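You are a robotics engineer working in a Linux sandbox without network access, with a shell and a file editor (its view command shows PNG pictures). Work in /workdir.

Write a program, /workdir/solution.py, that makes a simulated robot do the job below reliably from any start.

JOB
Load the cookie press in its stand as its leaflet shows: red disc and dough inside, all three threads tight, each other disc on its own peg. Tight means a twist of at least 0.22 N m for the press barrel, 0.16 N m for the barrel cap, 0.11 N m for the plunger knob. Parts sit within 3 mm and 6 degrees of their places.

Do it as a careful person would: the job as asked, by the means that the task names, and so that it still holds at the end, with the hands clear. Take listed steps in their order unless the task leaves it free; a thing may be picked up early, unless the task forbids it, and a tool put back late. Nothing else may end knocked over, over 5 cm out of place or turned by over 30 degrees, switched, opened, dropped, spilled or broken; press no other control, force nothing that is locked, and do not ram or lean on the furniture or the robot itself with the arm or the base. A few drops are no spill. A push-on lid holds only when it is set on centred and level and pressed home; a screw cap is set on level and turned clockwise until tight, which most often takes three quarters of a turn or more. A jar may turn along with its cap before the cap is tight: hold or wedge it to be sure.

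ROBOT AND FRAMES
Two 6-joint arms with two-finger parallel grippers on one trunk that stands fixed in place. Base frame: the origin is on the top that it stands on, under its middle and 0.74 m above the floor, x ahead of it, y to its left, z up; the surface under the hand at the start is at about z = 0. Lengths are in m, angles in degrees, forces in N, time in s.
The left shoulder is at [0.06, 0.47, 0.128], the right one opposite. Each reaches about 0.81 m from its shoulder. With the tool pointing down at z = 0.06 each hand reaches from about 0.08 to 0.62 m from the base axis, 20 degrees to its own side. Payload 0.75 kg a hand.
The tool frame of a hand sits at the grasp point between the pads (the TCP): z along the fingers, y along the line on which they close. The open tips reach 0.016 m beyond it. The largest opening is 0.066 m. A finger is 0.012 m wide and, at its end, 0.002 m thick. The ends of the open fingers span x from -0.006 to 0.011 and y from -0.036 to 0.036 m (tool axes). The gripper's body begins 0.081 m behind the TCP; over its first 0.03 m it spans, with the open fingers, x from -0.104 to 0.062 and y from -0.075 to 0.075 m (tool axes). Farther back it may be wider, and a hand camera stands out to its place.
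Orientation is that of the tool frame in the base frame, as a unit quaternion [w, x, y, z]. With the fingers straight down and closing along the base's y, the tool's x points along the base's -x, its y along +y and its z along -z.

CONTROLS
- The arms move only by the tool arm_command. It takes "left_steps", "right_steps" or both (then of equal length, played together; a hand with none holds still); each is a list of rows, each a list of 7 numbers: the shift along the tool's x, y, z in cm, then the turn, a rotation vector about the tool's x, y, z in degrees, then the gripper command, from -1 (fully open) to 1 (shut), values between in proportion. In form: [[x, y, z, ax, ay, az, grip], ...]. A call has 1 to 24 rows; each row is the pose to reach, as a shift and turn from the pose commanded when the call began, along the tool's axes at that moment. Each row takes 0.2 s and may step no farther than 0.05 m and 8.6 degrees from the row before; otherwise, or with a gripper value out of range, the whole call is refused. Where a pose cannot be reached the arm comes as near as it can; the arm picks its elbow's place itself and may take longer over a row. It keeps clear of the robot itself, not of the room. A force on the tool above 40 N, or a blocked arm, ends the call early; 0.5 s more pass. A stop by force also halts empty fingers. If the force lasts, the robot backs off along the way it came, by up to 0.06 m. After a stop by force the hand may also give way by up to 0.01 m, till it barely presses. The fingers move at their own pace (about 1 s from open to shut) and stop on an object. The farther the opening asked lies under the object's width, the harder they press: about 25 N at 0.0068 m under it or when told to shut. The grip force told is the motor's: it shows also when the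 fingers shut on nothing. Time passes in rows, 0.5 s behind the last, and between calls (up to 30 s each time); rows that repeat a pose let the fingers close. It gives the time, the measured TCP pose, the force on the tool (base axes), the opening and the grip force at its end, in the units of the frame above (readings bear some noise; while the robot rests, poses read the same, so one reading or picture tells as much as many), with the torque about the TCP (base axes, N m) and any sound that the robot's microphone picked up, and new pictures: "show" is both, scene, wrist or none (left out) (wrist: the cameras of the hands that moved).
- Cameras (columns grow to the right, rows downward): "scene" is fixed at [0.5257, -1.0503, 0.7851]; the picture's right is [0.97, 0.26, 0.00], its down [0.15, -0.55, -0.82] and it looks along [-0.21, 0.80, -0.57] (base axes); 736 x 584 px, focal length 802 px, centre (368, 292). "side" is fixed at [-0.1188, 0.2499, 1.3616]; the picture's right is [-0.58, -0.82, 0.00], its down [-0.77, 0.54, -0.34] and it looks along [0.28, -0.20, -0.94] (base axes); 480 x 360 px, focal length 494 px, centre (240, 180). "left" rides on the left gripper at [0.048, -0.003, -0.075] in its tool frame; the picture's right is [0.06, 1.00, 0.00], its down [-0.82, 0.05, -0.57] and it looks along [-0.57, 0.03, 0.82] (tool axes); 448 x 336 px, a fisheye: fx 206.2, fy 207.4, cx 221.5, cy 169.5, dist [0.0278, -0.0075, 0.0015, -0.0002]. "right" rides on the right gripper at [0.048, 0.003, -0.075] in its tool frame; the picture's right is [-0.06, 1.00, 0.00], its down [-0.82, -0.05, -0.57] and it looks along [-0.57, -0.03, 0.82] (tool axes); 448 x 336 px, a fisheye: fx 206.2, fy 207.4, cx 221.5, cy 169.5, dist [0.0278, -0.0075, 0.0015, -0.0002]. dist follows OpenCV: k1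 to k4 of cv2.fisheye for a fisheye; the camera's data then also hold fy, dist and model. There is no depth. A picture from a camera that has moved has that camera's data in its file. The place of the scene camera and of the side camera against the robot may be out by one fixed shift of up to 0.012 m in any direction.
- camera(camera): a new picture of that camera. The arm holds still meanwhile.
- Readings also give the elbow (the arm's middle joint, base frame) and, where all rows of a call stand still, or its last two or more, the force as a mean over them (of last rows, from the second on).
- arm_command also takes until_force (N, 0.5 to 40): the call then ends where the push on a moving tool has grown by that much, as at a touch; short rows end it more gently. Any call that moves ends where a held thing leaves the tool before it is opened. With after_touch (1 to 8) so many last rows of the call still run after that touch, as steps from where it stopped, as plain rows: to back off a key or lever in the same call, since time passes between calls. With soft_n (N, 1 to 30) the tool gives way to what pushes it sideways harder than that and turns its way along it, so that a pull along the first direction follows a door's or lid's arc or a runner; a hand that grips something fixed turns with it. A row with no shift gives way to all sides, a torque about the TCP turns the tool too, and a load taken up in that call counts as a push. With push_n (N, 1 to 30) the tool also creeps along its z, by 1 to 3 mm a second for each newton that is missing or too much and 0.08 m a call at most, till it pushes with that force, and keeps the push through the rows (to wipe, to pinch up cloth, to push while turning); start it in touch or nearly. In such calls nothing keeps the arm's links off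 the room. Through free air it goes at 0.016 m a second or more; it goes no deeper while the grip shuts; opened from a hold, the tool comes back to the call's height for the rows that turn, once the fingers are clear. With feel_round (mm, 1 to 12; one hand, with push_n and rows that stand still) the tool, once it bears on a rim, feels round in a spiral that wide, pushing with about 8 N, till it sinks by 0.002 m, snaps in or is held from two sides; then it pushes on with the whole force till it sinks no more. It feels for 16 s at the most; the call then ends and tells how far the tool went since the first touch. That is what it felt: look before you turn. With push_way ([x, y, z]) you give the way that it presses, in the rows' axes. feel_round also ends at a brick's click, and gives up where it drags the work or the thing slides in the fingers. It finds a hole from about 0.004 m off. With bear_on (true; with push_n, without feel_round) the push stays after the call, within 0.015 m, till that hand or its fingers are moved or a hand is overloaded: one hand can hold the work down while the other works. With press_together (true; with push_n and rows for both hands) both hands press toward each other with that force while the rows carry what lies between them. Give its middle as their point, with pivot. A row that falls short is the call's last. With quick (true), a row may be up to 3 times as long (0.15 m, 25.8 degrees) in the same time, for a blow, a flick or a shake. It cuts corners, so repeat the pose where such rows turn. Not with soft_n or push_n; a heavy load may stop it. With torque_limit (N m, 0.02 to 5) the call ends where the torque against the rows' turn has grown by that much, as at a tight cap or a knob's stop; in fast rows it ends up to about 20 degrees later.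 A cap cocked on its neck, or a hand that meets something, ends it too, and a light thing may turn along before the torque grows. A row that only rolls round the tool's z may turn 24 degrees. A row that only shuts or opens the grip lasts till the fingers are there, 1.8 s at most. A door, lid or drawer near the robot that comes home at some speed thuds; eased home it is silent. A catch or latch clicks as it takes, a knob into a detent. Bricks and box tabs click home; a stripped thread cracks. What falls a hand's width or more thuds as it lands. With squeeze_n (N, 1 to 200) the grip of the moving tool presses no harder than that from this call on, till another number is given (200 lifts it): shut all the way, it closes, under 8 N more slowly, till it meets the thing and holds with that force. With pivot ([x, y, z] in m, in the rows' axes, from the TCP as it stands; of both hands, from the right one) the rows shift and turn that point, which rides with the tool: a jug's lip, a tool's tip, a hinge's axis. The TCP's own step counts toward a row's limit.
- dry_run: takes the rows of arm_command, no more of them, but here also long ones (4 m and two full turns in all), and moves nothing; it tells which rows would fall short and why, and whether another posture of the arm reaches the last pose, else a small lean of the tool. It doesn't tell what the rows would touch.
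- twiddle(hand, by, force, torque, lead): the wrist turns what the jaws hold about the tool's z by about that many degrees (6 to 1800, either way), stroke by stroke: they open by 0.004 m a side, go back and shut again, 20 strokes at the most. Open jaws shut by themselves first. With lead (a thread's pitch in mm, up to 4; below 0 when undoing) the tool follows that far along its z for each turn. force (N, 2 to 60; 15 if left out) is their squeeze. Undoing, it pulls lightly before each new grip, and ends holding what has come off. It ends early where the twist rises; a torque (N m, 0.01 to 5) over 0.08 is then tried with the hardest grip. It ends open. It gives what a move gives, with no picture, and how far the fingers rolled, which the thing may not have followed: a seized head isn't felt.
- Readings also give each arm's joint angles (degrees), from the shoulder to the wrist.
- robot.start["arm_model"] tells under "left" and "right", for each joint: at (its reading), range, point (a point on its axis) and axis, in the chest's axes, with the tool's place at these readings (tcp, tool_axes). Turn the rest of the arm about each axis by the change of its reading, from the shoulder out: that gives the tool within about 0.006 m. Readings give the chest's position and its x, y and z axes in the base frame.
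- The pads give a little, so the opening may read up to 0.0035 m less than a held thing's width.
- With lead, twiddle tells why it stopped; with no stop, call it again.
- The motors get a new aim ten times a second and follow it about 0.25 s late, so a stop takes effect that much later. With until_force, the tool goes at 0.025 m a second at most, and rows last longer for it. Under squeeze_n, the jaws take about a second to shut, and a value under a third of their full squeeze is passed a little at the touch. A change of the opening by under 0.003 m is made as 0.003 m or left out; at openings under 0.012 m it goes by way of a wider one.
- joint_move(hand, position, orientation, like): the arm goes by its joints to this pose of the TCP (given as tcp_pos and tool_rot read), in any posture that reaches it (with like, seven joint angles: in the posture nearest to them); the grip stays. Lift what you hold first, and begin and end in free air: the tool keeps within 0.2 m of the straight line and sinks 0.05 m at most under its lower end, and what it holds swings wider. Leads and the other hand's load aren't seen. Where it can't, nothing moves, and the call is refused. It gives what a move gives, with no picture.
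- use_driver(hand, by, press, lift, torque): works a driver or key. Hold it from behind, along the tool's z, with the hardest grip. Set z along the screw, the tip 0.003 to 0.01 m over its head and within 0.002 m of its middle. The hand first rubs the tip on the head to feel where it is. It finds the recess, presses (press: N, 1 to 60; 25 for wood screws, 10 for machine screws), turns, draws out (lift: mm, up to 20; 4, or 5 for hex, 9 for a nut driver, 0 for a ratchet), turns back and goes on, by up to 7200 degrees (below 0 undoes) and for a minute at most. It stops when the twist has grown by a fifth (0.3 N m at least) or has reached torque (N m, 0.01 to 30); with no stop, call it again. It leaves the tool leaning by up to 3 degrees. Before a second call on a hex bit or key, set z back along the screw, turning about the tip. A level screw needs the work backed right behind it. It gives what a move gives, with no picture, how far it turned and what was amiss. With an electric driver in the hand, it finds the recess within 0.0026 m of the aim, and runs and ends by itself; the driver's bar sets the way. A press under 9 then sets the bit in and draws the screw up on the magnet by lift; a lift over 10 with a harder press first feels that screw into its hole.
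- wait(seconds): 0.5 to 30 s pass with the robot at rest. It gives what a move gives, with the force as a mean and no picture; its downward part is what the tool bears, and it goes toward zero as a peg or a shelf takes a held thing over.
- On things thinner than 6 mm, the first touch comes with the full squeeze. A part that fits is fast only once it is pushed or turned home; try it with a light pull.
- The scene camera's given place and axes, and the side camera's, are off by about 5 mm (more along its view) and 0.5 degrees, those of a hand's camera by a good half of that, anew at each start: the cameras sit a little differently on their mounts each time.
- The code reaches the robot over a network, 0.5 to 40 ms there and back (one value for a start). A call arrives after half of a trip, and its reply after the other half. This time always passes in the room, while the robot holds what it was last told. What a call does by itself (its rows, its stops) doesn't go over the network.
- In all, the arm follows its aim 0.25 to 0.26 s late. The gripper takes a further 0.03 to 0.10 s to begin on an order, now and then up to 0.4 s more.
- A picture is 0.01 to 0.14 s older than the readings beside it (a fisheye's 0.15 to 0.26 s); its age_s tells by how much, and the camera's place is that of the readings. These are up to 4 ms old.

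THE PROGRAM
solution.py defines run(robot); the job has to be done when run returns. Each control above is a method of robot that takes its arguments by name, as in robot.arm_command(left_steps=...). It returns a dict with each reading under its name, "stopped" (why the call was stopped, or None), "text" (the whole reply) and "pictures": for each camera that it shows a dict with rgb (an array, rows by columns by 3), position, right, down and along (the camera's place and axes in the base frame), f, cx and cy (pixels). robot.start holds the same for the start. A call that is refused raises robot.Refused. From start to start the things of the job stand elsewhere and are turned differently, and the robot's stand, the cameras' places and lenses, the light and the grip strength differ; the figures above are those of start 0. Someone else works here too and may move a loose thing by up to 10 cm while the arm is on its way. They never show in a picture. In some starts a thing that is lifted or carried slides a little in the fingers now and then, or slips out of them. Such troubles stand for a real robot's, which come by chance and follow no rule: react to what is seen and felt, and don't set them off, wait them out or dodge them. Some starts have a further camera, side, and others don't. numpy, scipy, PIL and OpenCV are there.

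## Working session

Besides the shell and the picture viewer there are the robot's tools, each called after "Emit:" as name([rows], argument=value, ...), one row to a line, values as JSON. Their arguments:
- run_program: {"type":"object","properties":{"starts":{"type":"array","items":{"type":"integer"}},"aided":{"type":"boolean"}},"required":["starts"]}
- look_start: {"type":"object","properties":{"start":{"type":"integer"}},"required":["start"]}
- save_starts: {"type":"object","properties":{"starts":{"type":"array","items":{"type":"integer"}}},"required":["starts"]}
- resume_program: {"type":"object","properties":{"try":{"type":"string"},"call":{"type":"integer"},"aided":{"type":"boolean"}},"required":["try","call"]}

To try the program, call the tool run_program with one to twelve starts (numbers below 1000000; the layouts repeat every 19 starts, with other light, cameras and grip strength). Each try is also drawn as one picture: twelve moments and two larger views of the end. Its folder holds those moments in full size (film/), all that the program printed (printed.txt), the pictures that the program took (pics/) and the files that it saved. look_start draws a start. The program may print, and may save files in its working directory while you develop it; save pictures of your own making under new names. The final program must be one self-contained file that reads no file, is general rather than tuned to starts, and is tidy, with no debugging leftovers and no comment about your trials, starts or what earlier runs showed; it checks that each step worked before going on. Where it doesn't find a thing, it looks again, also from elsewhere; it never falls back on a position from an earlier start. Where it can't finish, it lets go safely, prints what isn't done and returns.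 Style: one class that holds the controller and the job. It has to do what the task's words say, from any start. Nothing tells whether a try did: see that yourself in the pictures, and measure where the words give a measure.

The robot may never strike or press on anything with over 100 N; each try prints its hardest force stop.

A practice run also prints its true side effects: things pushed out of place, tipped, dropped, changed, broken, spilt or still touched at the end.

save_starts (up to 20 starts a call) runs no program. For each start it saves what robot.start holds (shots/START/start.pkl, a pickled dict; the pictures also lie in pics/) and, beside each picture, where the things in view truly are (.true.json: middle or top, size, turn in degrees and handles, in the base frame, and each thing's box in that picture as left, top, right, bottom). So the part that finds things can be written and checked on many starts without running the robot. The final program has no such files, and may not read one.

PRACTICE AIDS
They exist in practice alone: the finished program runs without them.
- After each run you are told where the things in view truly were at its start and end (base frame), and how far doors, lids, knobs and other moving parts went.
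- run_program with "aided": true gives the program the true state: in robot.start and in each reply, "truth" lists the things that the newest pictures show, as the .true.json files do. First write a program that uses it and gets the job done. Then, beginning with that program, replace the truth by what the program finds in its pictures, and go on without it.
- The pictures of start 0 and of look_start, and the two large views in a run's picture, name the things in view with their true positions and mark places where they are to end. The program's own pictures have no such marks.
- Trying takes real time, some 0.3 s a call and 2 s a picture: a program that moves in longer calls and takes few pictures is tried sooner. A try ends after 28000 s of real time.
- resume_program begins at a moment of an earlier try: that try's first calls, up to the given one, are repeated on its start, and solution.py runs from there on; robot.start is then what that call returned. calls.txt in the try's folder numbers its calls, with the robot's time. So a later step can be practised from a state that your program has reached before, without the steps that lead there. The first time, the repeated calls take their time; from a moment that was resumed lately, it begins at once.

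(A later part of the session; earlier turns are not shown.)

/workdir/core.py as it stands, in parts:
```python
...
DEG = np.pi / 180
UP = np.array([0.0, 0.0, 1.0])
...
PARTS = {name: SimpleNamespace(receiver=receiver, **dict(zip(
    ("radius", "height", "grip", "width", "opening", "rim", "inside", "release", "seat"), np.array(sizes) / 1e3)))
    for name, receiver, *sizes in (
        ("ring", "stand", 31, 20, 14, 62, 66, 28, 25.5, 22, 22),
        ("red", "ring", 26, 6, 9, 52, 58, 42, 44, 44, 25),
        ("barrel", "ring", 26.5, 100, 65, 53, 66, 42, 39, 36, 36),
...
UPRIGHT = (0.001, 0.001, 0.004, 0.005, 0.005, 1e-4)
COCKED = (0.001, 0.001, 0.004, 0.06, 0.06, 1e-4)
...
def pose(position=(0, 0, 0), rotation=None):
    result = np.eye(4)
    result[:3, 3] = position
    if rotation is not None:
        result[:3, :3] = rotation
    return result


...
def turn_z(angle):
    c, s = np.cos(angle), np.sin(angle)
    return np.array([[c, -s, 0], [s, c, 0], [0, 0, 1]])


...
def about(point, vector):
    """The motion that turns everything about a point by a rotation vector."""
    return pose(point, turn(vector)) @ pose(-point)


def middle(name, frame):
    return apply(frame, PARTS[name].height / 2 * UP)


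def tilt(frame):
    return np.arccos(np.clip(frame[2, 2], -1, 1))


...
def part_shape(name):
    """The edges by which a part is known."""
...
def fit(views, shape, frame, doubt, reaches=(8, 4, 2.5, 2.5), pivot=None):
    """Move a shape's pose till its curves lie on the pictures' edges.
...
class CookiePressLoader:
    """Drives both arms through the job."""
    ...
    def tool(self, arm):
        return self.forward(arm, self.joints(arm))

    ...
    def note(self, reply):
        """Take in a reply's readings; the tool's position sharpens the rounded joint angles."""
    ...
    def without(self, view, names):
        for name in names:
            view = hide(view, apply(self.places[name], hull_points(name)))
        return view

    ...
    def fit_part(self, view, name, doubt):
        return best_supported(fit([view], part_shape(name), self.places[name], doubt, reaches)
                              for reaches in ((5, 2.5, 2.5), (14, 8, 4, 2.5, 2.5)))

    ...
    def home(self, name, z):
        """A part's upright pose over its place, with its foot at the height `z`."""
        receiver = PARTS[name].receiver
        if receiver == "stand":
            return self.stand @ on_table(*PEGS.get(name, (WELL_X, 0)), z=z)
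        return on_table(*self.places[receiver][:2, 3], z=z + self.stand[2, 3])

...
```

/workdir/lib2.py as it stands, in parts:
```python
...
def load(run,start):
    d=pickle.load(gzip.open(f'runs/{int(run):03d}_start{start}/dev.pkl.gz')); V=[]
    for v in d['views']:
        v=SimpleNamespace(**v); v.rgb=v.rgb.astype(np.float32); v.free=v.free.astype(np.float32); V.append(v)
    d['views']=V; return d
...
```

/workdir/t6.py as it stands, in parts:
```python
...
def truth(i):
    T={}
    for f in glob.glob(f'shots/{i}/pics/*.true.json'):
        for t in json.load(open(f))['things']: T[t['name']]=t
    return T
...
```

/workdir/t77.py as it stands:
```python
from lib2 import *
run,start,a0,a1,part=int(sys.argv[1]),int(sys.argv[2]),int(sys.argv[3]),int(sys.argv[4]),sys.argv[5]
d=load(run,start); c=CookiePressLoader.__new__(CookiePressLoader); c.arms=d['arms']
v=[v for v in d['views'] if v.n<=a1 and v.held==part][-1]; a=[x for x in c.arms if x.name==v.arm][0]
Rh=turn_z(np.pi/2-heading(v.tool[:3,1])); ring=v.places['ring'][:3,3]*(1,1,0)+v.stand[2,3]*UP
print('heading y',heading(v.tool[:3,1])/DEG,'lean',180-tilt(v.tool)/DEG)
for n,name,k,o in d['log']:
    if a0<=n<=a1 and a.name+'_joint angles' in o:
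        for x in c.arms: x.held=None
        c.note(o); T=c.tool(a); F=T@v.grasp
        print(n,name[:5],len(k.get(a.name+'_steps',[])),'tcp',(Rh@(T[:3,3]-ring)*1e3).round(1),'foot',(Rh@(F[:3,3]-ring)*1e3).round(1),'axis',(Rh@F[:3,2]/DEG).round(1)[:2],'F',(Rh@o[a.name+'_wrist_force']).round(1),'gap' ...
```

View /workdir/v/a.png

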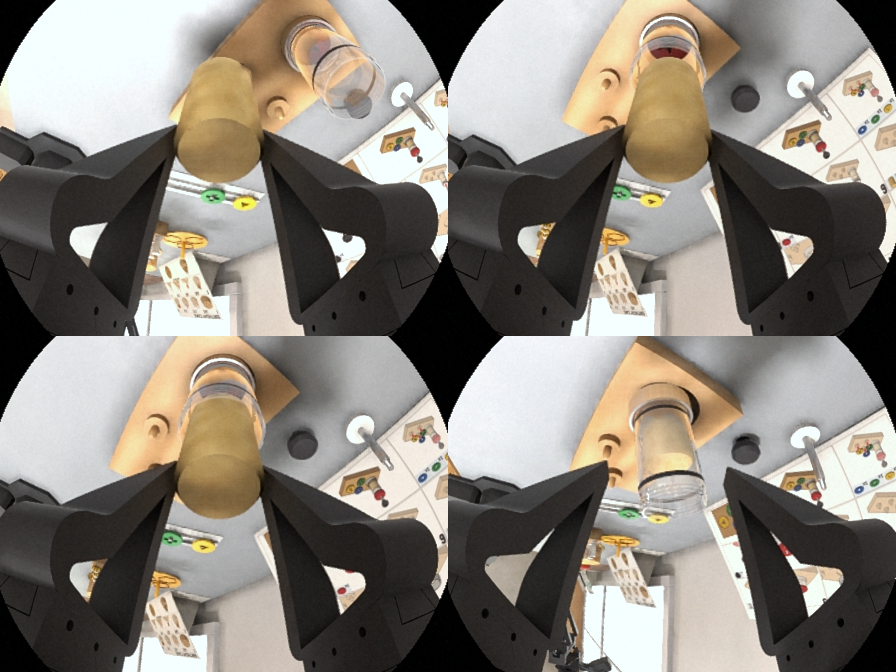

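```bash
cd /workdir && cat src/b_vision.py src/b_vision2.py
```

```text
# ---------------------------------------------------------------- cameras

def project(view, points):
    """Pixels of points in a fisheye picture."""
    local = (points - view.pose[:3, 3]) @ view.pose[:3, :3]
    radius = np.hypot(local[..., 0], local[..., 1]) + 1e-12
    angle = np.arctan2(radius, local[..., 2])
    bent = angle * np.polyval(view.lens, np.minimum(angle, 1.6) ** 2)
    return view.centre + view.focal * local[..., :2] * (bent / radius)[..., None]


def sample(image, pixels):
    """Bilinear samples of an image at a two-dimensional array of pixels; zero outside it."""
    pixels = pixels.astype(np.float32)
    return cv2.remap(image, pixels[..., 0], pixels[..., 1], cv2.INTER_LINEAR)


def blurred(image, sigma):
    return cv2.GaussianBlur(image, (0, 0), sigma)


def open_pixels(view, tool, gap):
    """One where the picture shows the room, zero on the fingers and outside the lens's circle."""
    rows, columns = view.rgb.shape[:2]
    mask = np.zeros((rows, columns), np.uint8)
    cv2.circle(mask, tuple(int(c) for c in view.centre), int(1.1 * view.focal[0]), 1, -1)
    corners = FINGER_OUTLINE + (0, gap / 2, 0)
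    outline = np.linspace(corners, np.roll(corners, -1, 0), 8, axis=1).reshape(-1, 3)
    for side in (-1, 1):
        cv2.fillPoly(mask, [project(view, apply(tool, outline * (1, side, 1))).round().astype(np.int32)], 0)
    return cv2.erode(mask, np.ones((2 * view.margin + 1,) * 2, np.uint8)).astype(np.float32)


def balanced(rgb, free):
    """The picture with its greys made neutral."""
    rgb = rgb.astype(np.float32)
    pixels = rgb[::3, ::3][free[::3, ::3] > 0]
    greys = pixels[(np.ptp(pixels, axis=1) < 0.2 * pixels.max(1)) & (pixels.max(1) < 245) & (pixels.min(1) > 50)]
    if len(greys) < 200:
        return rgb
    tint = np.median(greys / greys.mean(1, keepdims=True), axis=0)
    return (rgb / tint).astype(np.float32)


def channel(view, name):
    """An image that is bright where the picture has the named colour; for "any", the picture itself."""
    r, g, b = view.rgb[..., 0], view.rgb[..., 1], view.rgb[..., 2]
    return {"light": lambda: (r + g + b) / 3, "dark": lambda: -(r + g + b) / 3, "wood": lambda: r - b,
            "red": lambda: r - 1.5 * g + 0.5 * b, "green": lambda: g - np.maximum(r, b), "blue": lambda: b - g,
            "yellow": lambda: np.minimum(r, g) - b, "steel": lambda: b, "any": lambda: view.rgb}[name]()


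def hide(view, points):
    """The same view with the outline of some points masked."""
    hull = cv2.convexHull(project(view, points).round().astype(np.int32))
    cover = cv2.dilate(cv2.fillConvexPoly(np.zeros_like(view.free), hull, 1), np.ones((5, 5)))
    return SimpleNamespace(**{**vars(view), "free": view.free * (1 - cover)})


def hull_points(name):
    """Points that enclose a part."""
    part = PARTS[name]
    profile = np.array(PROFILES[name]) / 1e3 if name in PROFILES else [(part.radius, 0), (part.radius, part.height)]
    return np.vstack([circle(radius, z, None, count=16).points for radius, z in profile])


def tint(view, colour, frame, radius):
    """How strongly a level circle has a colour, in the median."""
    pixels = project(view, apply(frame, circle(radius, 0, None, count=24).points))[None]
    return np.median(sample(channel(view, colour), pixels) / (sample(channel(view, "light"), pixels) + 10))


# ---------------------------------------------------------------- fitting shapes to edges
# A shape is a function from the eye's place in its own frame to the curves that show from
# there. A curve runs so that its colour lies on the left, seen from the eye.

def curve(points, tangents, colour, weight=1.0):
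    return SimpleNamespace(points=points, tangents=tangents, colour=colour, weight=weight)


def line(start, end, colour, weight=1.0, spacing=0.005):
    start, end = np.array(start, float), np.array(end, float)
    count = max(2, int(length(end - start) / spacing))
    points = start + (np.arange(count)[:, None] + 0.5) / count * (end - start)
    return curve(points, np.tile(end - start, (count, 1)), colour, weight)


def circle(radius, z, colour, inside=True, weight=1.0, centre=(0, 0), shown=None, count=60):
    """A circle seen from above, with its colour inside or outside; `shown` picks points by place and outward way."""
    angles = np.arange(count) * 2 * np.pi / count
    outward = np.c_[np.cos(angles), np.sin(angles), np.zeros(count)]
    points = radius * outward + (*centre, z)
    keep = shown(points, outward) if shown else slice(None)
    return curve(points[keep], np.cross(UP, outward)[keep] * (1 if inside else -1), colour, weight)


def outline(eye, profile, colour, weight=1.0):
    """The outline of a solid turned about z; its profile (radius, z in mm) runs from foot to top."""
    profile = np.array([(0, profile[0][1]), *profile, (0, profile[-1][1])]) / 1e3
    normals = np.diff(profile, axis=0)[:, ::-1] * (1, -1)

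    def facing(points, outward, k):
        return ((eye - points) * (normals[k, 0] * outward + normals[k, 1] * UP)).sum(1) > 0

    curves = [circle(*profile[k], colour, upper, weight, count=int(16 + 1600 * profile[k, 0]),
                     shown=lambda p, o: (facing(p, o, k) == upper) & (facing(p, o, k - 1) != upper))
              for k in range(1, len(profile) - 1) for upper in (True, False)]
    for low, high, normal in zip(profile[1:-2], profile[2:-1], normals[1:-1]):
        cosine = (low[0] - normal[1] / normal[0] * (eye[2] - low[1])) / (length(eye[:2]) + 1e-9)
        for side in (1, -1) if abs(cosine) < 1 else ():
            outward = turn_z(heading(eye) + side * np.arccos(cosine))[:, 0]
            ends = [radius * outward + z * UP for radius, z in (low, high)]
            curves.append(line(*ends[::side], colour, weight, 0.004))
    heights = np.linspace(0, profile[-1, 1], 30)
    radii = np.interp(heights, *profile[1:-1, ::-1].T, left=0)
    for each in curves:
        rays = (eye - each.points)[:, None]
        crossings = each.points[:, None] + rays * ((heights - each.points[:, 2:]) / (rays[..., 2] + 1e-9))[..., None]
        bare = (length(crossings[..., :2]) > radii - 1e-4).all(1)
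        each.points, each.tangents = each.points[bare], each.tangents[bare]
    return curves


def stand_shape(eye):
    corners = np.c_[STAND_HALF * [(-1, -1), (1, -1), (1, 1), (-1, 1)], np.full(4, STAND_TOP)]
    curves = []
    for start, end in zip(corners, np.roll(corners, -1, 0)):
        facing = (eye - start) @ np.cross(end - start, UP) / length(end - start) / length(eye)
        if not 0 < facing < 0.15:
            curves.append(line(start, end, "wood"))
        if facing > 0.15:
            curves.append(line(start * (1, 1, 0), end * (1, 1, 0), "wood", 0.2))
    curves.append(circle(WELL_RADIUS, STAND_TOP, "light", inside=False, centre=(WELL_X, 0), count=48))
    return curves + [circle(BOSS_RADIUS, BOSS_TOP, "light", weight=0.5, centre=peg, count=20) for peg in PEGS.values()]


def part_shape(name):
    """The edges by which a part is known."""
    def near(points, outward, eye):
        return ((eye - points) * outward).sum(1) > 0.3 * length(eye - points)

    def ring(eye):
        def past_rim(points, _):
            return length((points + (eye - points) * 0.0175 / (eye[2] - 0.0025))[:, :2]) < 0.026

        return [circle(0.0305, 0.019, "steel"), circle(0.0275, 0.019, "steel", inside=False),
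                circle(0.0207, 0.0025, "any", inside=False, shown=past_rim)]

    def barrel(eye):
        return [circle(0.0265, z + 0.0017 * way, "dark", way < 0, shown=lambda p, o: near(p, o, eye))
                for z in (0.018, 0.082) for way in (-1, 1)]

    def plunger(eye):
        return outline(eye, PROFILES["plunger"], "any") + [circle(0.0036, 0.0775, "any", shown=lambda p, o: near(p, o, eye), count=24)]

    def cap(eye):
        return outline(eye, PROFILES["cap"], "red") + [circle(0.0065, 0.017, "red", inside=False, count=16)]

    colour = {"dough": "wood", "knob": "dark"}.get(name, name)
    return {"ring": ring, "barrel": barrel, "plunger": plunger, "cap": cap}.get(name, lambda eye: outline(eye, PROFILES[name], colour))


def rod_shape(eye):
    """The sides of the plunger's rod, where they show against the cap."""
    return [curve(each.points, -each.tangents, "red") for each in outline(eye, [(5.8, 51), (5.8, 75.5)], "red")[-2:]]


def held_dough_shape(way, gap):
    """The dough between the pads: flattened to `gap` along a unit vector, and shaded by the hand."""
    share = max(0.99 - gap / (2 * PARTS["dough"].radius), 0)
    return lambda eye: [curve(each.points - share * np.outer(each.points @ way, way), each.tangents, each.colour)
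                        for each in outline(eye, PROFILES["dough"], "any")]


def find_edges(view, shape, frame, reach):
    """For each point of a shape: the strongest edge within `reach` pixels across its curve."""
    steps = np.arange(-reach - 1, reach + 1.01, 0.5)
    images, found = {}, [(np.zeros((0, 3)), np.zeros((0, 2)), np.zeros((0, 2)), np.zeros(0), np.zeros(0))]
    for each in shape(apply(inverse(frame), view.pose[:3, 3])):
        if not len(each.points):
            continue
        if each.colour not in images:
            images[each.colour] = blurred(channel(view, each.colour), max(0.5, reach / 10))
        pixels = project(view, apply(frame, each.points))
        along = project(view, apply(frame, each.points + 1e-4 * each.tangents)) - pixels
        along /= length(along)[:, None] + 1e-15
        across = along[:, ::-1] * (-1, 1)
        probes = pixels[:, None] + steps[:, None] * across[:, None]
        profile = sum(sample(images[each.colour], probes + k * along[:, None]) for k in (-1, 0, 1)) / 3
        slope = (profile[:, :-4] - profile[:, 4:]) / 2
        free = sample(view.free, probes)[:, 2:-2] > 0.99
        slope = (length(slope) / 2 if each.colour == "any" else slope) * free
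        peak = np.argmax(slope * np.exp(-0.5 * (steps[2:-2] / reach) ** 2), axis=1)
        inner = np.clip(peak, 1, slope.shape[1] - 2)
        before, top, after = (slope[np.arange(len(peak)), inner + k] for k in (-1, 0, 1))
        offset = steps[inner + 2] + np.clip(0.25 * (before - after) / np.minimum(before - 2 * top + after, -1e-6), -0.4, 0.4)
        visible = free[:, slope.shape[1] // 2] * each.weight
        strength = np.clip((top - 1.2) / 5, 0, 1) * (peak == inner) * (before > 0) * (after > 0)
        found.append((each.points, pixels + offset[:, None] * across, across, visible, strength))
    return [np.concatenate(column) for column in zip(*found)]


def fit(views, shape, frame, doubt, reaches=(8, 4, 2.5, 2.5), pivot=None):
    """Move a shape's pose till its curves lie on the pictures' edges.

    `doubt` is the spread of the first guess: three shifts and three turns in the frame `pivot`.
    `share` in the result is the part of the visible outline that fits.
    """
    pivot = pose(frame[:3, 3]) if pivot is None else pivot
    local = inverse(pivot) @ frame
    prior = 1 / np.asarray(doubt, float) ** 2
    x = np.zeros(6)
    for reach in reaches:
        edges = [(view, *find_edges(view, shape, pivot @ nudge(x) @ local, reach)) for view in views]
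        visible, strength = (np.concatenate([each[k] for each in edges]) for k in (4, 5))

        def misses(x):
            moved = pivot @ nudge(x) @ local
            return np.concatenate([((project(view, apply(moved, points)) - pixels) * across).sum(1)
                                   for view, points, pixels, across, _, _ in edges])

        miss = misses(x)
        slopes = np.stack([(misses(x + 1e-5 * e) - miss) / 1e-5 for e in np.eye(6)], axis=1)
        step = np.zeros(6)
        for scale in reach * np.array([0.8, 0.5, 0.3, 0.2, 0.2]):
            weights = visible * strength / (1 + ((miss + slopes @ step) / scale) ** 2) / (0.25 * reach) ** 2
            information = slopes.T @ (slopes * weights[:, None])
            step = -np.linalg.solve(information + np.diag(prior), slopes.T @ (weights * miss) + prior * x)
        x = x + step
    tolerance = 0.7 + 0.06 / min(length((view.pose - frame)[:3, 3]) for view in views)
    support = (visible * np.minimum(2 * strength, 1) * (np.abs(misses(x)) < tolerance)).sum()
    return SimpleNamespace(pose=pivot @ nudge(x) @ local, information=information, support=support,
                           share=support / max(visible.sum(), 1), visible=visible.sum())


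def best_supported(fits):
    return max(fits, key=lambda each: each.support)


def shows(name, seen):
    """Whether a fit is good enough to be the part; one of the barrel's two bands alone is not."""
    return seen.visible > 8 and seen.share > (0.65 if name == "barrel" else 0.45)


# ---------------------------------------------------------------- searching the table

def table_grid(cell, z, bounds=TABLE):
    x, y = np.meshgrid(*(np.arange(bounds[0][k], bounds[1][k], cell) for k in (0, 1)))
    return np.stack([x, y, np.full(x.shape, z)], axis=-1)


def kernel_grid(cell, radius):
    steps = np.arange(-int(radius / cell), int(radius / cell) + 1) * cell
    return np.meshgrid(steps, steps)


def matched(image, kernel):
    return cv2.filter2D(image.astype(np.float32), -1, kernel.astype(np.float32), borderType=cv2.BORDER_CONSTANT)


def is_wood(rgb):
    r, g, b = rgb[..., 0], rgb[..., 1], rgb[..., 2]
    return (r - b > 0.3 * r + 4) & (g - b > 0.3 * (r - b)) & (g - b < 0.72 * (r - b))


def stand_guess(view):
    """The pose at which the stand's top covers the most wood in one picture, up to a half turn."""
    cell = 0.005
    grid = table_grid(cell, STAND_TOP)
    pixels = project(view, grid)
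    wood = np.where(is_wood(sample(view.rgb, pixels)), 1.0, -1.0) * (sample(view.free, pixels) > 0.99)
    x, y = kernel_grid(cell, 0.16)
    best, guess = -np.inf, None
    for yaw in np.arange(0, 180, 4) * DEG:
        beyond = np.maximum(np.abs(x * np.cos(yaw) + y * np.sin(yaw)) - STAND_HALF[0],
                            np.abs(y * np.cos(yaw) - x * np.sin(yaw)) - STAND_HALF[1])
        score = matched(wood, (beyond < 0) - 0.7 * ((beyond > 0) & (beyond < 0.02)))
        if score.max() > best:
            best, guess = score.max(), on_table(*grid.reshape(-1, 3)[score.argmax(), :2], yaw)
    return guess


def leaflet_shape(eye):
    foot = np.array([[0, LEAFLET_HALF_WIDTH, 0], [0, -LEAFLET_HALF_WIDTH, 0]])
    rise = 0.2 * np.array([LEAFLET_DEPTH, 0, LEAFLET_HEIGHT])
    return [line(foot[0], foot[1], "light", spacing=0.02), line(foot[0] + rise, foot[0], "light", spacing=0.012),
            line(foot[1], foot[1] + rise, "light", spacing=0.012)]


def likely_poses(views, shape, rest, yaws=(0,), bounds=TABLE, cell=0.002, count=4):
    """Where on the table the pictures agree best with a shape that rests in the pose `rest`, best first."""
    curves = shape(apply(inverse(rest), UP))
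    marks = [(each.colour.replace("any", "light"), point, np.cross(UP, rest[:3, :3] @ tangent)) for each in curves
             for point, tangent in zip(apply(rest, each.points), each.tangents)]
    marks = [mark for mark in marks if length(mark[2]) > 1e-6]
    marks = marks[::1 + len(marks) // 36]
    border = int(max(length(point[:2]) for _, point, _ in marks) / cell) + 3
    padded = bounds + border * cell * np.array([[-1], [1]])
    grid = table_grid(cell, 0, padded)[border:-border, border:-border]
    rows, columns = grid.shape[:2]
    scores, weights = np.zeros((len(yaws), rows, columns), np.float32), np.full((rows, columns), 0.05, np.float32)

    def window(image, shift):
        column, row = np.round(shift[:2] / cell).astype(int) + border
        return image[row:row + rows, column:column + columns]

    for view in views:
        planes = {}
        for colour, z in {(colour, round(point[2], 3)) for colour, point, _ in marks}:
            pixels = project(view, table_grid(cell, z, padded))
            image = sample(blurred(channel(view, colour), 0.6), pixels)
            planes[colour, z] = [cv2.Sobel(image, -1, *order, scale=1 / 8) * (sample(view.free, pixels) > 0.99)
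                                 for order in ((1, 0), (0, 1))]
        weight = sample(view.free, project(view, grid + rest[2, 3] * UP)) * (0.3 / length(grid - view.pose[:3, 3])) ** 4
        weights += weight
        for score, yaw in zip(scores, yaws):
            total = np.zeros((rows, columns), np.float32)
            for colour, point, inward in marks:
                way = turn_z(yaw) @ inward / length(inward)
                along_x, along_y = (window(image, turn_z(yaw) @ point) for image in planes[colour, round(point[2], 3)])
                across = cv2.addWeighted(along_x, way[0], along_y, way[1], 0)
                along = cv2.addWeighted(along_x, way[1], along_y, -way[0], 0)
                total += np.clip((across - np.abs(along)) / 4, 0, 1)
            score += weight * cv2.dilate(total, np.ones((3, 3))) / len(marks)
    scores /= weights
    poses = []
    for _ in range(count):
        turned, row, column = np.unravel_index(scores.argmax(), scores.shape)
        poses.append((scores.max(), on_table(*grid[row, column, :2], yaws[turned]) @ rest))
        scores[:, length(grid - grid[row, column]) < 0.02] = 0
    return poses
```

```bash
cd /workdir && grep -h -i "thud\|sound" runs/07[46]_*/log.txt | cut -c1-150 | sort | uniq -c | sort -rn | head; cat > t78.py <<'E'
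from lib2 import *
for f in sorted(glob.glob('runs/07[46]_*')):
    run,start=int(f[5:8]),int(f.split('start')[1])
    d=load(run,start); c=CookiePressLoader.__new__(CookiePressLoader); c.arms=d['arms']; out=[]
    for part in ('dough','plunger','blue','green','yellow','cap','knob','ring','barrel'):
        vs=[v for v in d['views'] if v.held==part]
        if not vs: continue
        v=vs[-1]; a=[x for x in c.arms if x.name==v.arm][0]
        for n,name,k,o in d['log']:
            if n>v.n and 'squeeze_n' in k and a.name+'_steps' in k:
                for x in c.arms: x.held=None
                c.note(o); F=c.tool(a)@v.grasp
                out.append(f"{part} {(F[2,3]-v.stand[2,3]-PARTS[part].release)*1e3:+.1f}/{(a.gap-PARTS[part].opening)*1e3:+.0f}"); break
    print(f[5:],' '.join(out))
E
python3 t78.py
```

```text
074_start57 dough -3.3/-0 plunger -4.6/+0 blue +0.9/-0 green -1.5/-0 yellow +0.1/-0 cap -0.2/+0 knob +0.8/+0 ring -0.1/+0 barrel -1.5/+0
074_start58 dough -0.2/+0 plunger -1.7/-0 blue -2.5/-0 green -1.2/+0 yellow -3.7/-0 cap -3.0/+0 knob +0.2/+0 ring -2.9/-0 barrel -13.4/-0
074_start59 dough -1.0/-0 plunger -1.0/+0 blue -0.3/+1 green -1.7/-0 yellow -2.1/-0 cap -0.2/-0 knob +0.2/+0 ring -1.3/-0 barrel -0.1/-0
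074_start60 dough -0.6/+0 plunger +0.0/+0 blue +1.1/-0 green +0.3/-0 yellow -0.3/-0 cap -0.7/+0 knob +0.1/-0 ring -0.0/+0 barrel -13.6/+0
074_start61 dough -3.7/+0 plunger -1.3/+0 blue +0.9/-0 green +0.9/-0 yellow +1.0/-0 cap -1.6/+0 knob -2.2/+0 ring -2.6/+0 barrel -14.6/+0
074_start62 dough -0.6/+0 plunger -0.7/+0 blue +0.6/-1 green +0.4/+0 yellow +0.4/+0 cap -0.6/-0 knob -0.6/+0 ring -1.3/-0 barrel -14.8/-0
074_start63 dough -2.3/-1 plunger -1.3/-0 blue -2.0/-0 green -2.6/-0 yellow -2.4/-0 cap -0.1/+0 knob -4.4/+0 ring +0.1/+0 barrel -0.5/+0
074_start64 dough +2.3/-0 plunger -3.2/+0 blue -3.8/-0 green -2.0/-0 yellow -1.6/-0 cap -2.9/+0 knob +0.6/+0 ring -0.3/+0 barrel -14.9/-0
076_start58 dough -3.3/+0 plunger -5.5/+0 blue -0.3/+0 green -0.4/-0 yellow -4.7/+0 cap +0.6/+0 knob -2.5/-0 ring -1.6/+0 barrel -12.5/+0
076_start65 dough -3.1/-0 plunger -4.8/+0 blue -2.4/-0 green -2.3/-0 yellow -1.6/-0 cap -0.8/+0 knob -2.3/+0 ring +1.0/+0 barrel -12.8/-0
076_start66 dough -5.0/-13 plunger -97.4/+0 ring -0.9/+0 barrel -2.1/+0
076_start67 dough +1.2/-0 plunger -4.8/+0 blue -2.0/+0 green -0.8/-0 yellow -1.1/-0 cap -0.4/+0 knob -1.2/+0 ring +0.1/+0 barrel -12.2/+0
076_start68 dough -1.0/+0 plunger -1.6/-0 blue -6.3/-0 green -3.7/-0 yellow -0.5/+0 cap -0.1/+0 knob +1.0/+0 ring -0.3/+0 barrel -1.1/+0
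076_start69 dough +2.0/-1 plunger -1.6/+0 blue +0.2/+1 green -0.7/+0 yellow -0.1/+1 cap -0.4/+0 knob -0.2/+0 ring -0.1/+0 barrel -14.8/+0
076_start70 dough -3.0/-1 plunger +0.5/+0 blue -4.4/-0 green -4.5/-0 yellow -3.9/+1 cap -0.8/+0 knob -0.1/+0 ring -1.5/+0 barrel -16.7/-0
076_start71 dough -1.4/+0 plunger -5.3/-0 blue +0.9/-0 green +1.2/-0 yellow +0.8/-0 cap -2.4/+0 knob -1.0/+0 ring -2.1/+0 barrel -14.3/-0
```

```bash
cd /workdir && sed -n '/checkpoint red/,/checkpoint barrel /p' runs/076_start65/log.txt | cut -c1-200; n=$(grep -o "checkpoint barrel call [0-9]*" runs/076_start65/log.txt | grep -o "[0-9]*$"); python3 t77.py 76 65 $((n-32)) $n barrel
```

```text
== checkpoint red call 228 t=258.6
 plan barrel 0.29 right lean 75
   [235] sight barrel 1.00/84 1.00/84 err [-3.  1. -2.] tilt 90.0
   [238] sight barrel 1.00/84 1.00/84 err [-2.5  0.9 -2.2] tilt 90.0
   [244] held barrel 1.00/84 1.00/76 change [-0.1 -0.2 -0.1] 0.7 err [-2.7  1.4 -3. ] foot 97.7 tilt 90.8 90 F [-1.0, 0.5, 0.3]
   [249] stand True 0.96/56 0.96/56 err [-3.9 -0.  -0.2] 0.3
   [249] sight ring 0.77/160 0.77/160 err [-4.1 -0.1  0.1] tilt 0.3
REFUSED joint_move it found no way there; nothing moved {'position': [0.443, -0.118, 0.231], 'like': [40.978, 1.985, 0.0, 120.184, -11.504, -22.452, 6.258]}
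   [256] held barrel 0.77/160 1.00/76 change [ 0.1 -0.3 -0.6] 0.0 err [-3.1  0.3 -0.3] foot 52.7 tilt 0.2 1 F [1.3, 0.2, 0.3]
   [256] moved? False 0.00/0 [0.  0.  0.2]
   [265] held barrel 0.00/0 1.00/74 change [-1.6 -0.  -1.3] 2.8 err [-2.8 -0.3 -1.2] foot 34.8 tilt 1.2 0 F [-2.5, -2.6, 10.2]
   FOOT barrel 35.0 true [0.035, 0.136] tilt 0 rel [ 0.  0. 54.] ring 0.022 0
   [269] stand True 0.81/140 0.81/140 err [-3.5  0.6 -0.4] 0.6
   [270] sight ring 0.94/50 0.92/50 err [-4.4  0.8 -0.1] tilt 0.1
   [270] caught? True 1.00/80 1.00/80 0.32/78 [34.5, 34.2, 45.3] barrel [-1.2 -1.2] z35 t0 y-135
   [277] stand True 0.88/82 0.87/82 err [-3.  -0.8  0.1] 0.6
   [277] seated? barrel True 1.00/71[-0.9  0.5  0.2]t0.2 1.00/72[-0.4  0.4 -0.6]t0.6
  TRUTH ring [-1.2 -1.2] z22 t0 y57 | red [-1.1 -2.2] z25 t0 y-79 | barrel [-1.2 -1.2] z36 t0 y-135
== checkpoint barrel call 278 t=321.5
heading y 134.99857204136708 lean 77.75743120695473
246 joint 0 tcp [ 15.1  99.4 176.9] foot [-51.8  99.6 151.5] axis [55.5 -0.6] F [-1.7 -0.8 -1.4] gap 51.7 q [ 52.4  50.2  20.    0.  109.7   8.2] None
247 arm_c 3 tcp [ 27.9 112.4 130.3] foot [-39.1 111.2 105.1] axis [55.6  0.6] F [6.4 0.5 0.4] gap 51.7 q [ 53.6  51.9  25.9  -0.1 102.3   8.2] None
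248 wait 0 tcp [ 28.  112.4 130.5] foot [-39.  111.2 105.2] axis [55.6  0.6] F [ 6.4 -0.4 -0.5] gap 51.7 q [ 53.6  51.8  26.   -0.1 102.2   8.2] None
250 arm_c 5 tcp [ -2.2 108.5 210.6] foot [-69.2 107.  185.4] axis [55.6  0.8] F [4.5 0.9 0.2] gap 51.7 q [ 53.7  48.2  16.9  -0.2 114.9   8. ] None
251 joint 0 tcp [ 76.2  36.7 192. ] foot [ 38.9  38.  130.9] axis [35.2 -1.7] F [4.7 1.1 0.1] gap 51.7 q [46.9 26.3 67.8 -4.6 48.2  7.1] None
252 joint 0 tcp [ -9.   -6.9 211.4] foot [ -0.5  -9.9 140.4] axis [-0.3  1.8] F [ 2.5 -0.4 -0.7] gap 51.7 q [ 40.1   3.8 119.5  -8.1 -19.7   5.3] None
253 arm_c 4 tcp [-10.2  -1.8 137.7] foot [-2.2 -2.5 66.6] axis [0.1 0.1] F [1.  0.6 1. ] gap 51.7 q [ 39.8  13.  124.3  -8.9 -33.3   6.3] None
254 arm_c 4 tcp [ -9.2   0.9 124.3] foot [-1.3  0.1 53.2] axis [0.2 0.2] F [0.1 0.4 1. ] gap 51.7 q [ 40.4  15.1 124.5  -7.3 -35.5   4.9] None
255 wait 0 tcp [ -9.3   0.9 124. ] foot [-1.4  0.2 52.9] axis [0.2 0.2] F [ 1.1 -0.8  0.3] gap 51.7 q [ 40.4  15.2 124.6  -7.3 -35.6   4.9] None
257 arm_c 8 tcp [  3.1   0.7 123.9] foot [-3.3  0.2 52.6] axis [11.5  0. ] F [ 1.2 -1.1  0.9] gap 51.7 q [ 40.6  13.6 117.1 -15.3 -15.4  13. ] None
258 arm_c 6 tcp [  2.9   0.9 123. ] foot [-3.8  0.5 51.7] axis [11.8 -0. ] F [ 0.8 -0.1  1.1] gap 51.7 q [ 40.4  13.6 117.  -16.9 -15.1  14.5] None
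259 arm_c 17 tcp [ -5.4  -0.4 104.7] foot [ 3.5 -1.4 33.7] axis [-0.7  0.4] F [-0.4  0.6  5.5] gap 51.7 q [ 40.2  19.1 124.3  -7.1 -40.2   4.1] None
260 arm_c 5 tcp [ -5.6  -0.2 104.5] foot [ 3.7 -1.5 33.6] axis [-1.   0.7] F [-0.6 -0.   3.7] gap 51.7 q [ 40.1  19.3 124.5  -7.2 -40.8   3.9] None
261 arm_c 2 tcp [ -5.4  -0.2 104.5] foot [ 4.4 -1.5 33.6] axis [-1.4  0.7] F [-1.9 -0.6  5.6] gap 51.7 q [ 40.1  19.5 124.5  -7.1 -41.4   3.8] None
262 arm_c 2 tcp [ -5.2  -0.2 104.3] foot [ 4.9 -1.6 33.5] axis [-1.6  0.7] F [-4.5 -0.4  8.2] gap 52.0 q [ 40.1  19.6 124.5  -7.1 -41.8   3.7] None
263 arm_c 2 tcp [ -5.   -0.3 103.9] foot [ 5.5 -1.5 33.1] axis [-1.9  0.6] F [-4.6 -0.8 10.3] gap 52.0 q [ 40.1  19.9 124.5  -6.9 -42.3   3.7] None
264 wait 0 tcp [ -5.   -0.3 103.9] foot [ 5.5 -1.5 33.1] axis [-1.9  0.6] F [-3.6 -0.1 10.2] gap 52.0 q [ 40.1  19.9 124.5  -6.9 -42.3   3.7] None
267 joint 0 tcp [ -5.   -0.3 103.9] foot [ 5.5 -1.5 33.1] axis [-1.9  0.6] F [ 0.  -0.4  8.7] gap 52.0 q [ 40.1  19.9 124.5  -6.9 -42.3   3.7] None
268 wait 0 tcp [ -4.8  -0.4 104. ] foot [ 5.6 -1.7 33.2] axis [-1.9  0.7] F [-5.3 -0.4 10.3] gap 52.0 q [ 40.1  19.9 124.5  -7.1 -42.3   3.7] None
270 joint 0 tcp [ -4.7  -0.4 104. ] foot [ 5.7 -1.7 33.2] axis [-1.9  0.7] F [-5.3 -1.2  9.8] gap 52.0 q [ 40.1  19.9 124.5  -7.2 -42.3   3.8] None
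271 arm_c 4 tcp [-6.5  0.2 94.2] foot [ 1.9 -0.2 23.2] axis [-0.3 -0.1] F [0.5 0.5 0.8] gap 65.8 q [ 40.1  20.5 124.6  -7.5 -41.5   4.7] None
272 arm_c 8 tcp [ -7.    2.  157.5] foot [ 1.6  2.1 86.5] axis [-0.4 -0.5] F [ 0.6  0.3 -2.5] gap 65.8 q [ 40.2  10.8 122.9 -10.  -30.3   8.1] None
273 arm_c 4 tcp [ -7.4  -3.7 213.7] foot [  1.8  -5.4 142.7] axis [-0.8  0.9] F [ 0.3 -0.3 -3.5] gap 65.8 q [ 40.3   3.9 119.2  -9.2 -20.1   7.2] None
274 joint 0 tcp [-40.3   1.2 209.6] foot [-85.4   2.7 154.1] axis [40.9 -1.9] F [-2.5 -0.1 -0.8] gap 65.8 q [41.9  6.6 90.5 -0.1 52.6 -0. ] None
275 arm_c 3 tcp [-41.9   4.4 163.6] foot [-87.1   5.8 108.2] axis [41.  -1.7] F [-0.   0.4  1. ] gap 65.8 q [42.2  8.1 97.5 -0.2 44.3  0.1] None
276 wait 0 tcp [-42.    4.4 163.4] foot [-87.3   5.8 108. ] axis [41.  -1.7] F [ 0.1 -0.1  0.9] gap 65.8 q [42.2  8.1 97.5 -0.2 44.3  0.1] None
```

```bash
cd /workdir && cat > t79.py <<'E'
from lib2 import *
d=load(76,66); c=CookiePressLoader.__new__(CookiePressLoader); c.arms=d['arms']
for v in [v for v in d['views'] if v.n in (477,506,546)]:
    c.stand=v.stand; c.places=dict(v.places); c.placed=['ring','red','barrel','dough']; c.tight=['barrel']
    c.places['barrel']=c.home('barrel',0.031); F=c.places['barrel']
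    if v.held: v=c.without(v,[v.held])
    for doubt in (UPRIGHT,COCKED,(0.002,0.002,0.004,0.12,0.12,1e-4)):
        s=c.fit_part(v,'barrel',doubt); print(v.n,round(s.share,2),s.visible,((s.pose-F)[:3,3]*1e3).round(1),round(tilt(s.pose)/DEG,1),(s.pose[:2,2]/DEG).round(1))
    t=v.truth['press barrel']; print(t['centre'],t['tilt'],middle('barrel',s.pose))
    for yaw in np.arange(0,360,60)*DEG:
        way=turn_z(yaw)[:,0]; G=about(F[:3,3]+0.031*way,11*DEG*np.cross(UP,way))@F
        s=fit([v],part_shape('barrel'),G,COCKED,(8,4,2.5,2.5)); print('   ',round(yaw/DEG),round(s.share,2),s.visible,((s.pose-F)[:3,3]*1e3).round(1),round(tilt(s.pose)/DEG,1),(s.pose[:2,2]/DEG).round(1))
E
python3 t79.py
```

```text
477 0.5 76.0 [-0.6  0.2  3.9] 0.1 [ 0.1 -0.1]
477 0.98 80.0 [-6.7  0.1  1.3] 12.0 [11.6 -2.7]
477 1.0 80.0 [-7.7 -0.   2. ] 12.3 [12.  -2.3]
[0.315, -0.019, 0.086] 11 [ 0.32 -0.02  0.08]
    0 0.7 80.0 [-3.7  0.5  0.4] 11.0 [10.4 -3.2]
    60 0.21 72.0 [-0.9  0.2  7.1] 10.2 [7.4 6.9]
    120 0.48 56.0 [-0.9 -0.8 13.3] 13.8 [-2.8 13.4]
    180 0.49 72.0 [1.1 1.  6.3] 5.1 [-5.1  0.7]
    240 0.33 80.0 [-0.5  0.   2.8] 10.8 [-4.9 -9.5]
    300 0.2 82.0 [ 0.4 -0.3  5.2] 11.3 [  2.4 -11. ]
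506 0.3 51.0 [-0.   0.1 -4.3] 0.2 [-0.2 -0. ]
506 0.97 76.0 [-5.4  0.9 -9.1] 14.6 [14.5  0.2]
506 1.0 72.0 [-7.4  1.4 -2.1] 12.8 [12.7 -0.1]
[0.315, -0.019, 0.086] 11 [ 0.32 -0.02  0.08]
    0 0.41 76.0 [-0.1  0.6  4.9] 14.4 [14.3  0.3]
    60 0.18 70.0 [-1.7  1.1 -2.8] 12.8 [ 7.3 10.4]
    120 0.25 29.0 [-0.5  0.2  4.4] 10.3 [-6.2  8.2]
    180 0.0 0.0 [-0.6  0.   5.9] 11.0 [-10.9   0. ]
    240 0.24 40.0 [-1.1  0.4  2.4] 6.4 [-3.5 -5.3]
    300 0.23 72.0 [-2.   0.7 -1.9] 13.9 [  8.6 -10.7]
546 0.32 51.0 [-0.3  0.2 -2.9] 0.0 [-0.  0.]
546 1.0 75.0 [-5.3  0.9 -8.7] 14.5 [14.3  0.1]
546 0.99 72.0 [-7.3  1.3 -1.5] 12.6 [12.5 -0.2]
[0.315, -0.019, 0.086] 11 [ 0.32 -0.02  0.08]
    0 0.26 72.0 [0.2 0.3 5. ] 12.7 [11.6 -4.9]
    60 0.21 70.0 [-2.4  0.5 -5. ] 13.6 [9.5 9.5]
    120 0.14 22.0 [-0.3  0.3  5.4] 8.8 [-6.4  6. ]
    180 0.0 0.0 [-0.6  0.   5.9] 11.0 [-10.9   0. ]
    240 0.12 23.0 [-0.3 -0.2  5.9] 7.4 [-5.6 -4.7]
    300 0.27 70.0 [-1.8 -0.1 -2.1] 12.0 [ 7.9 -8.9]
```

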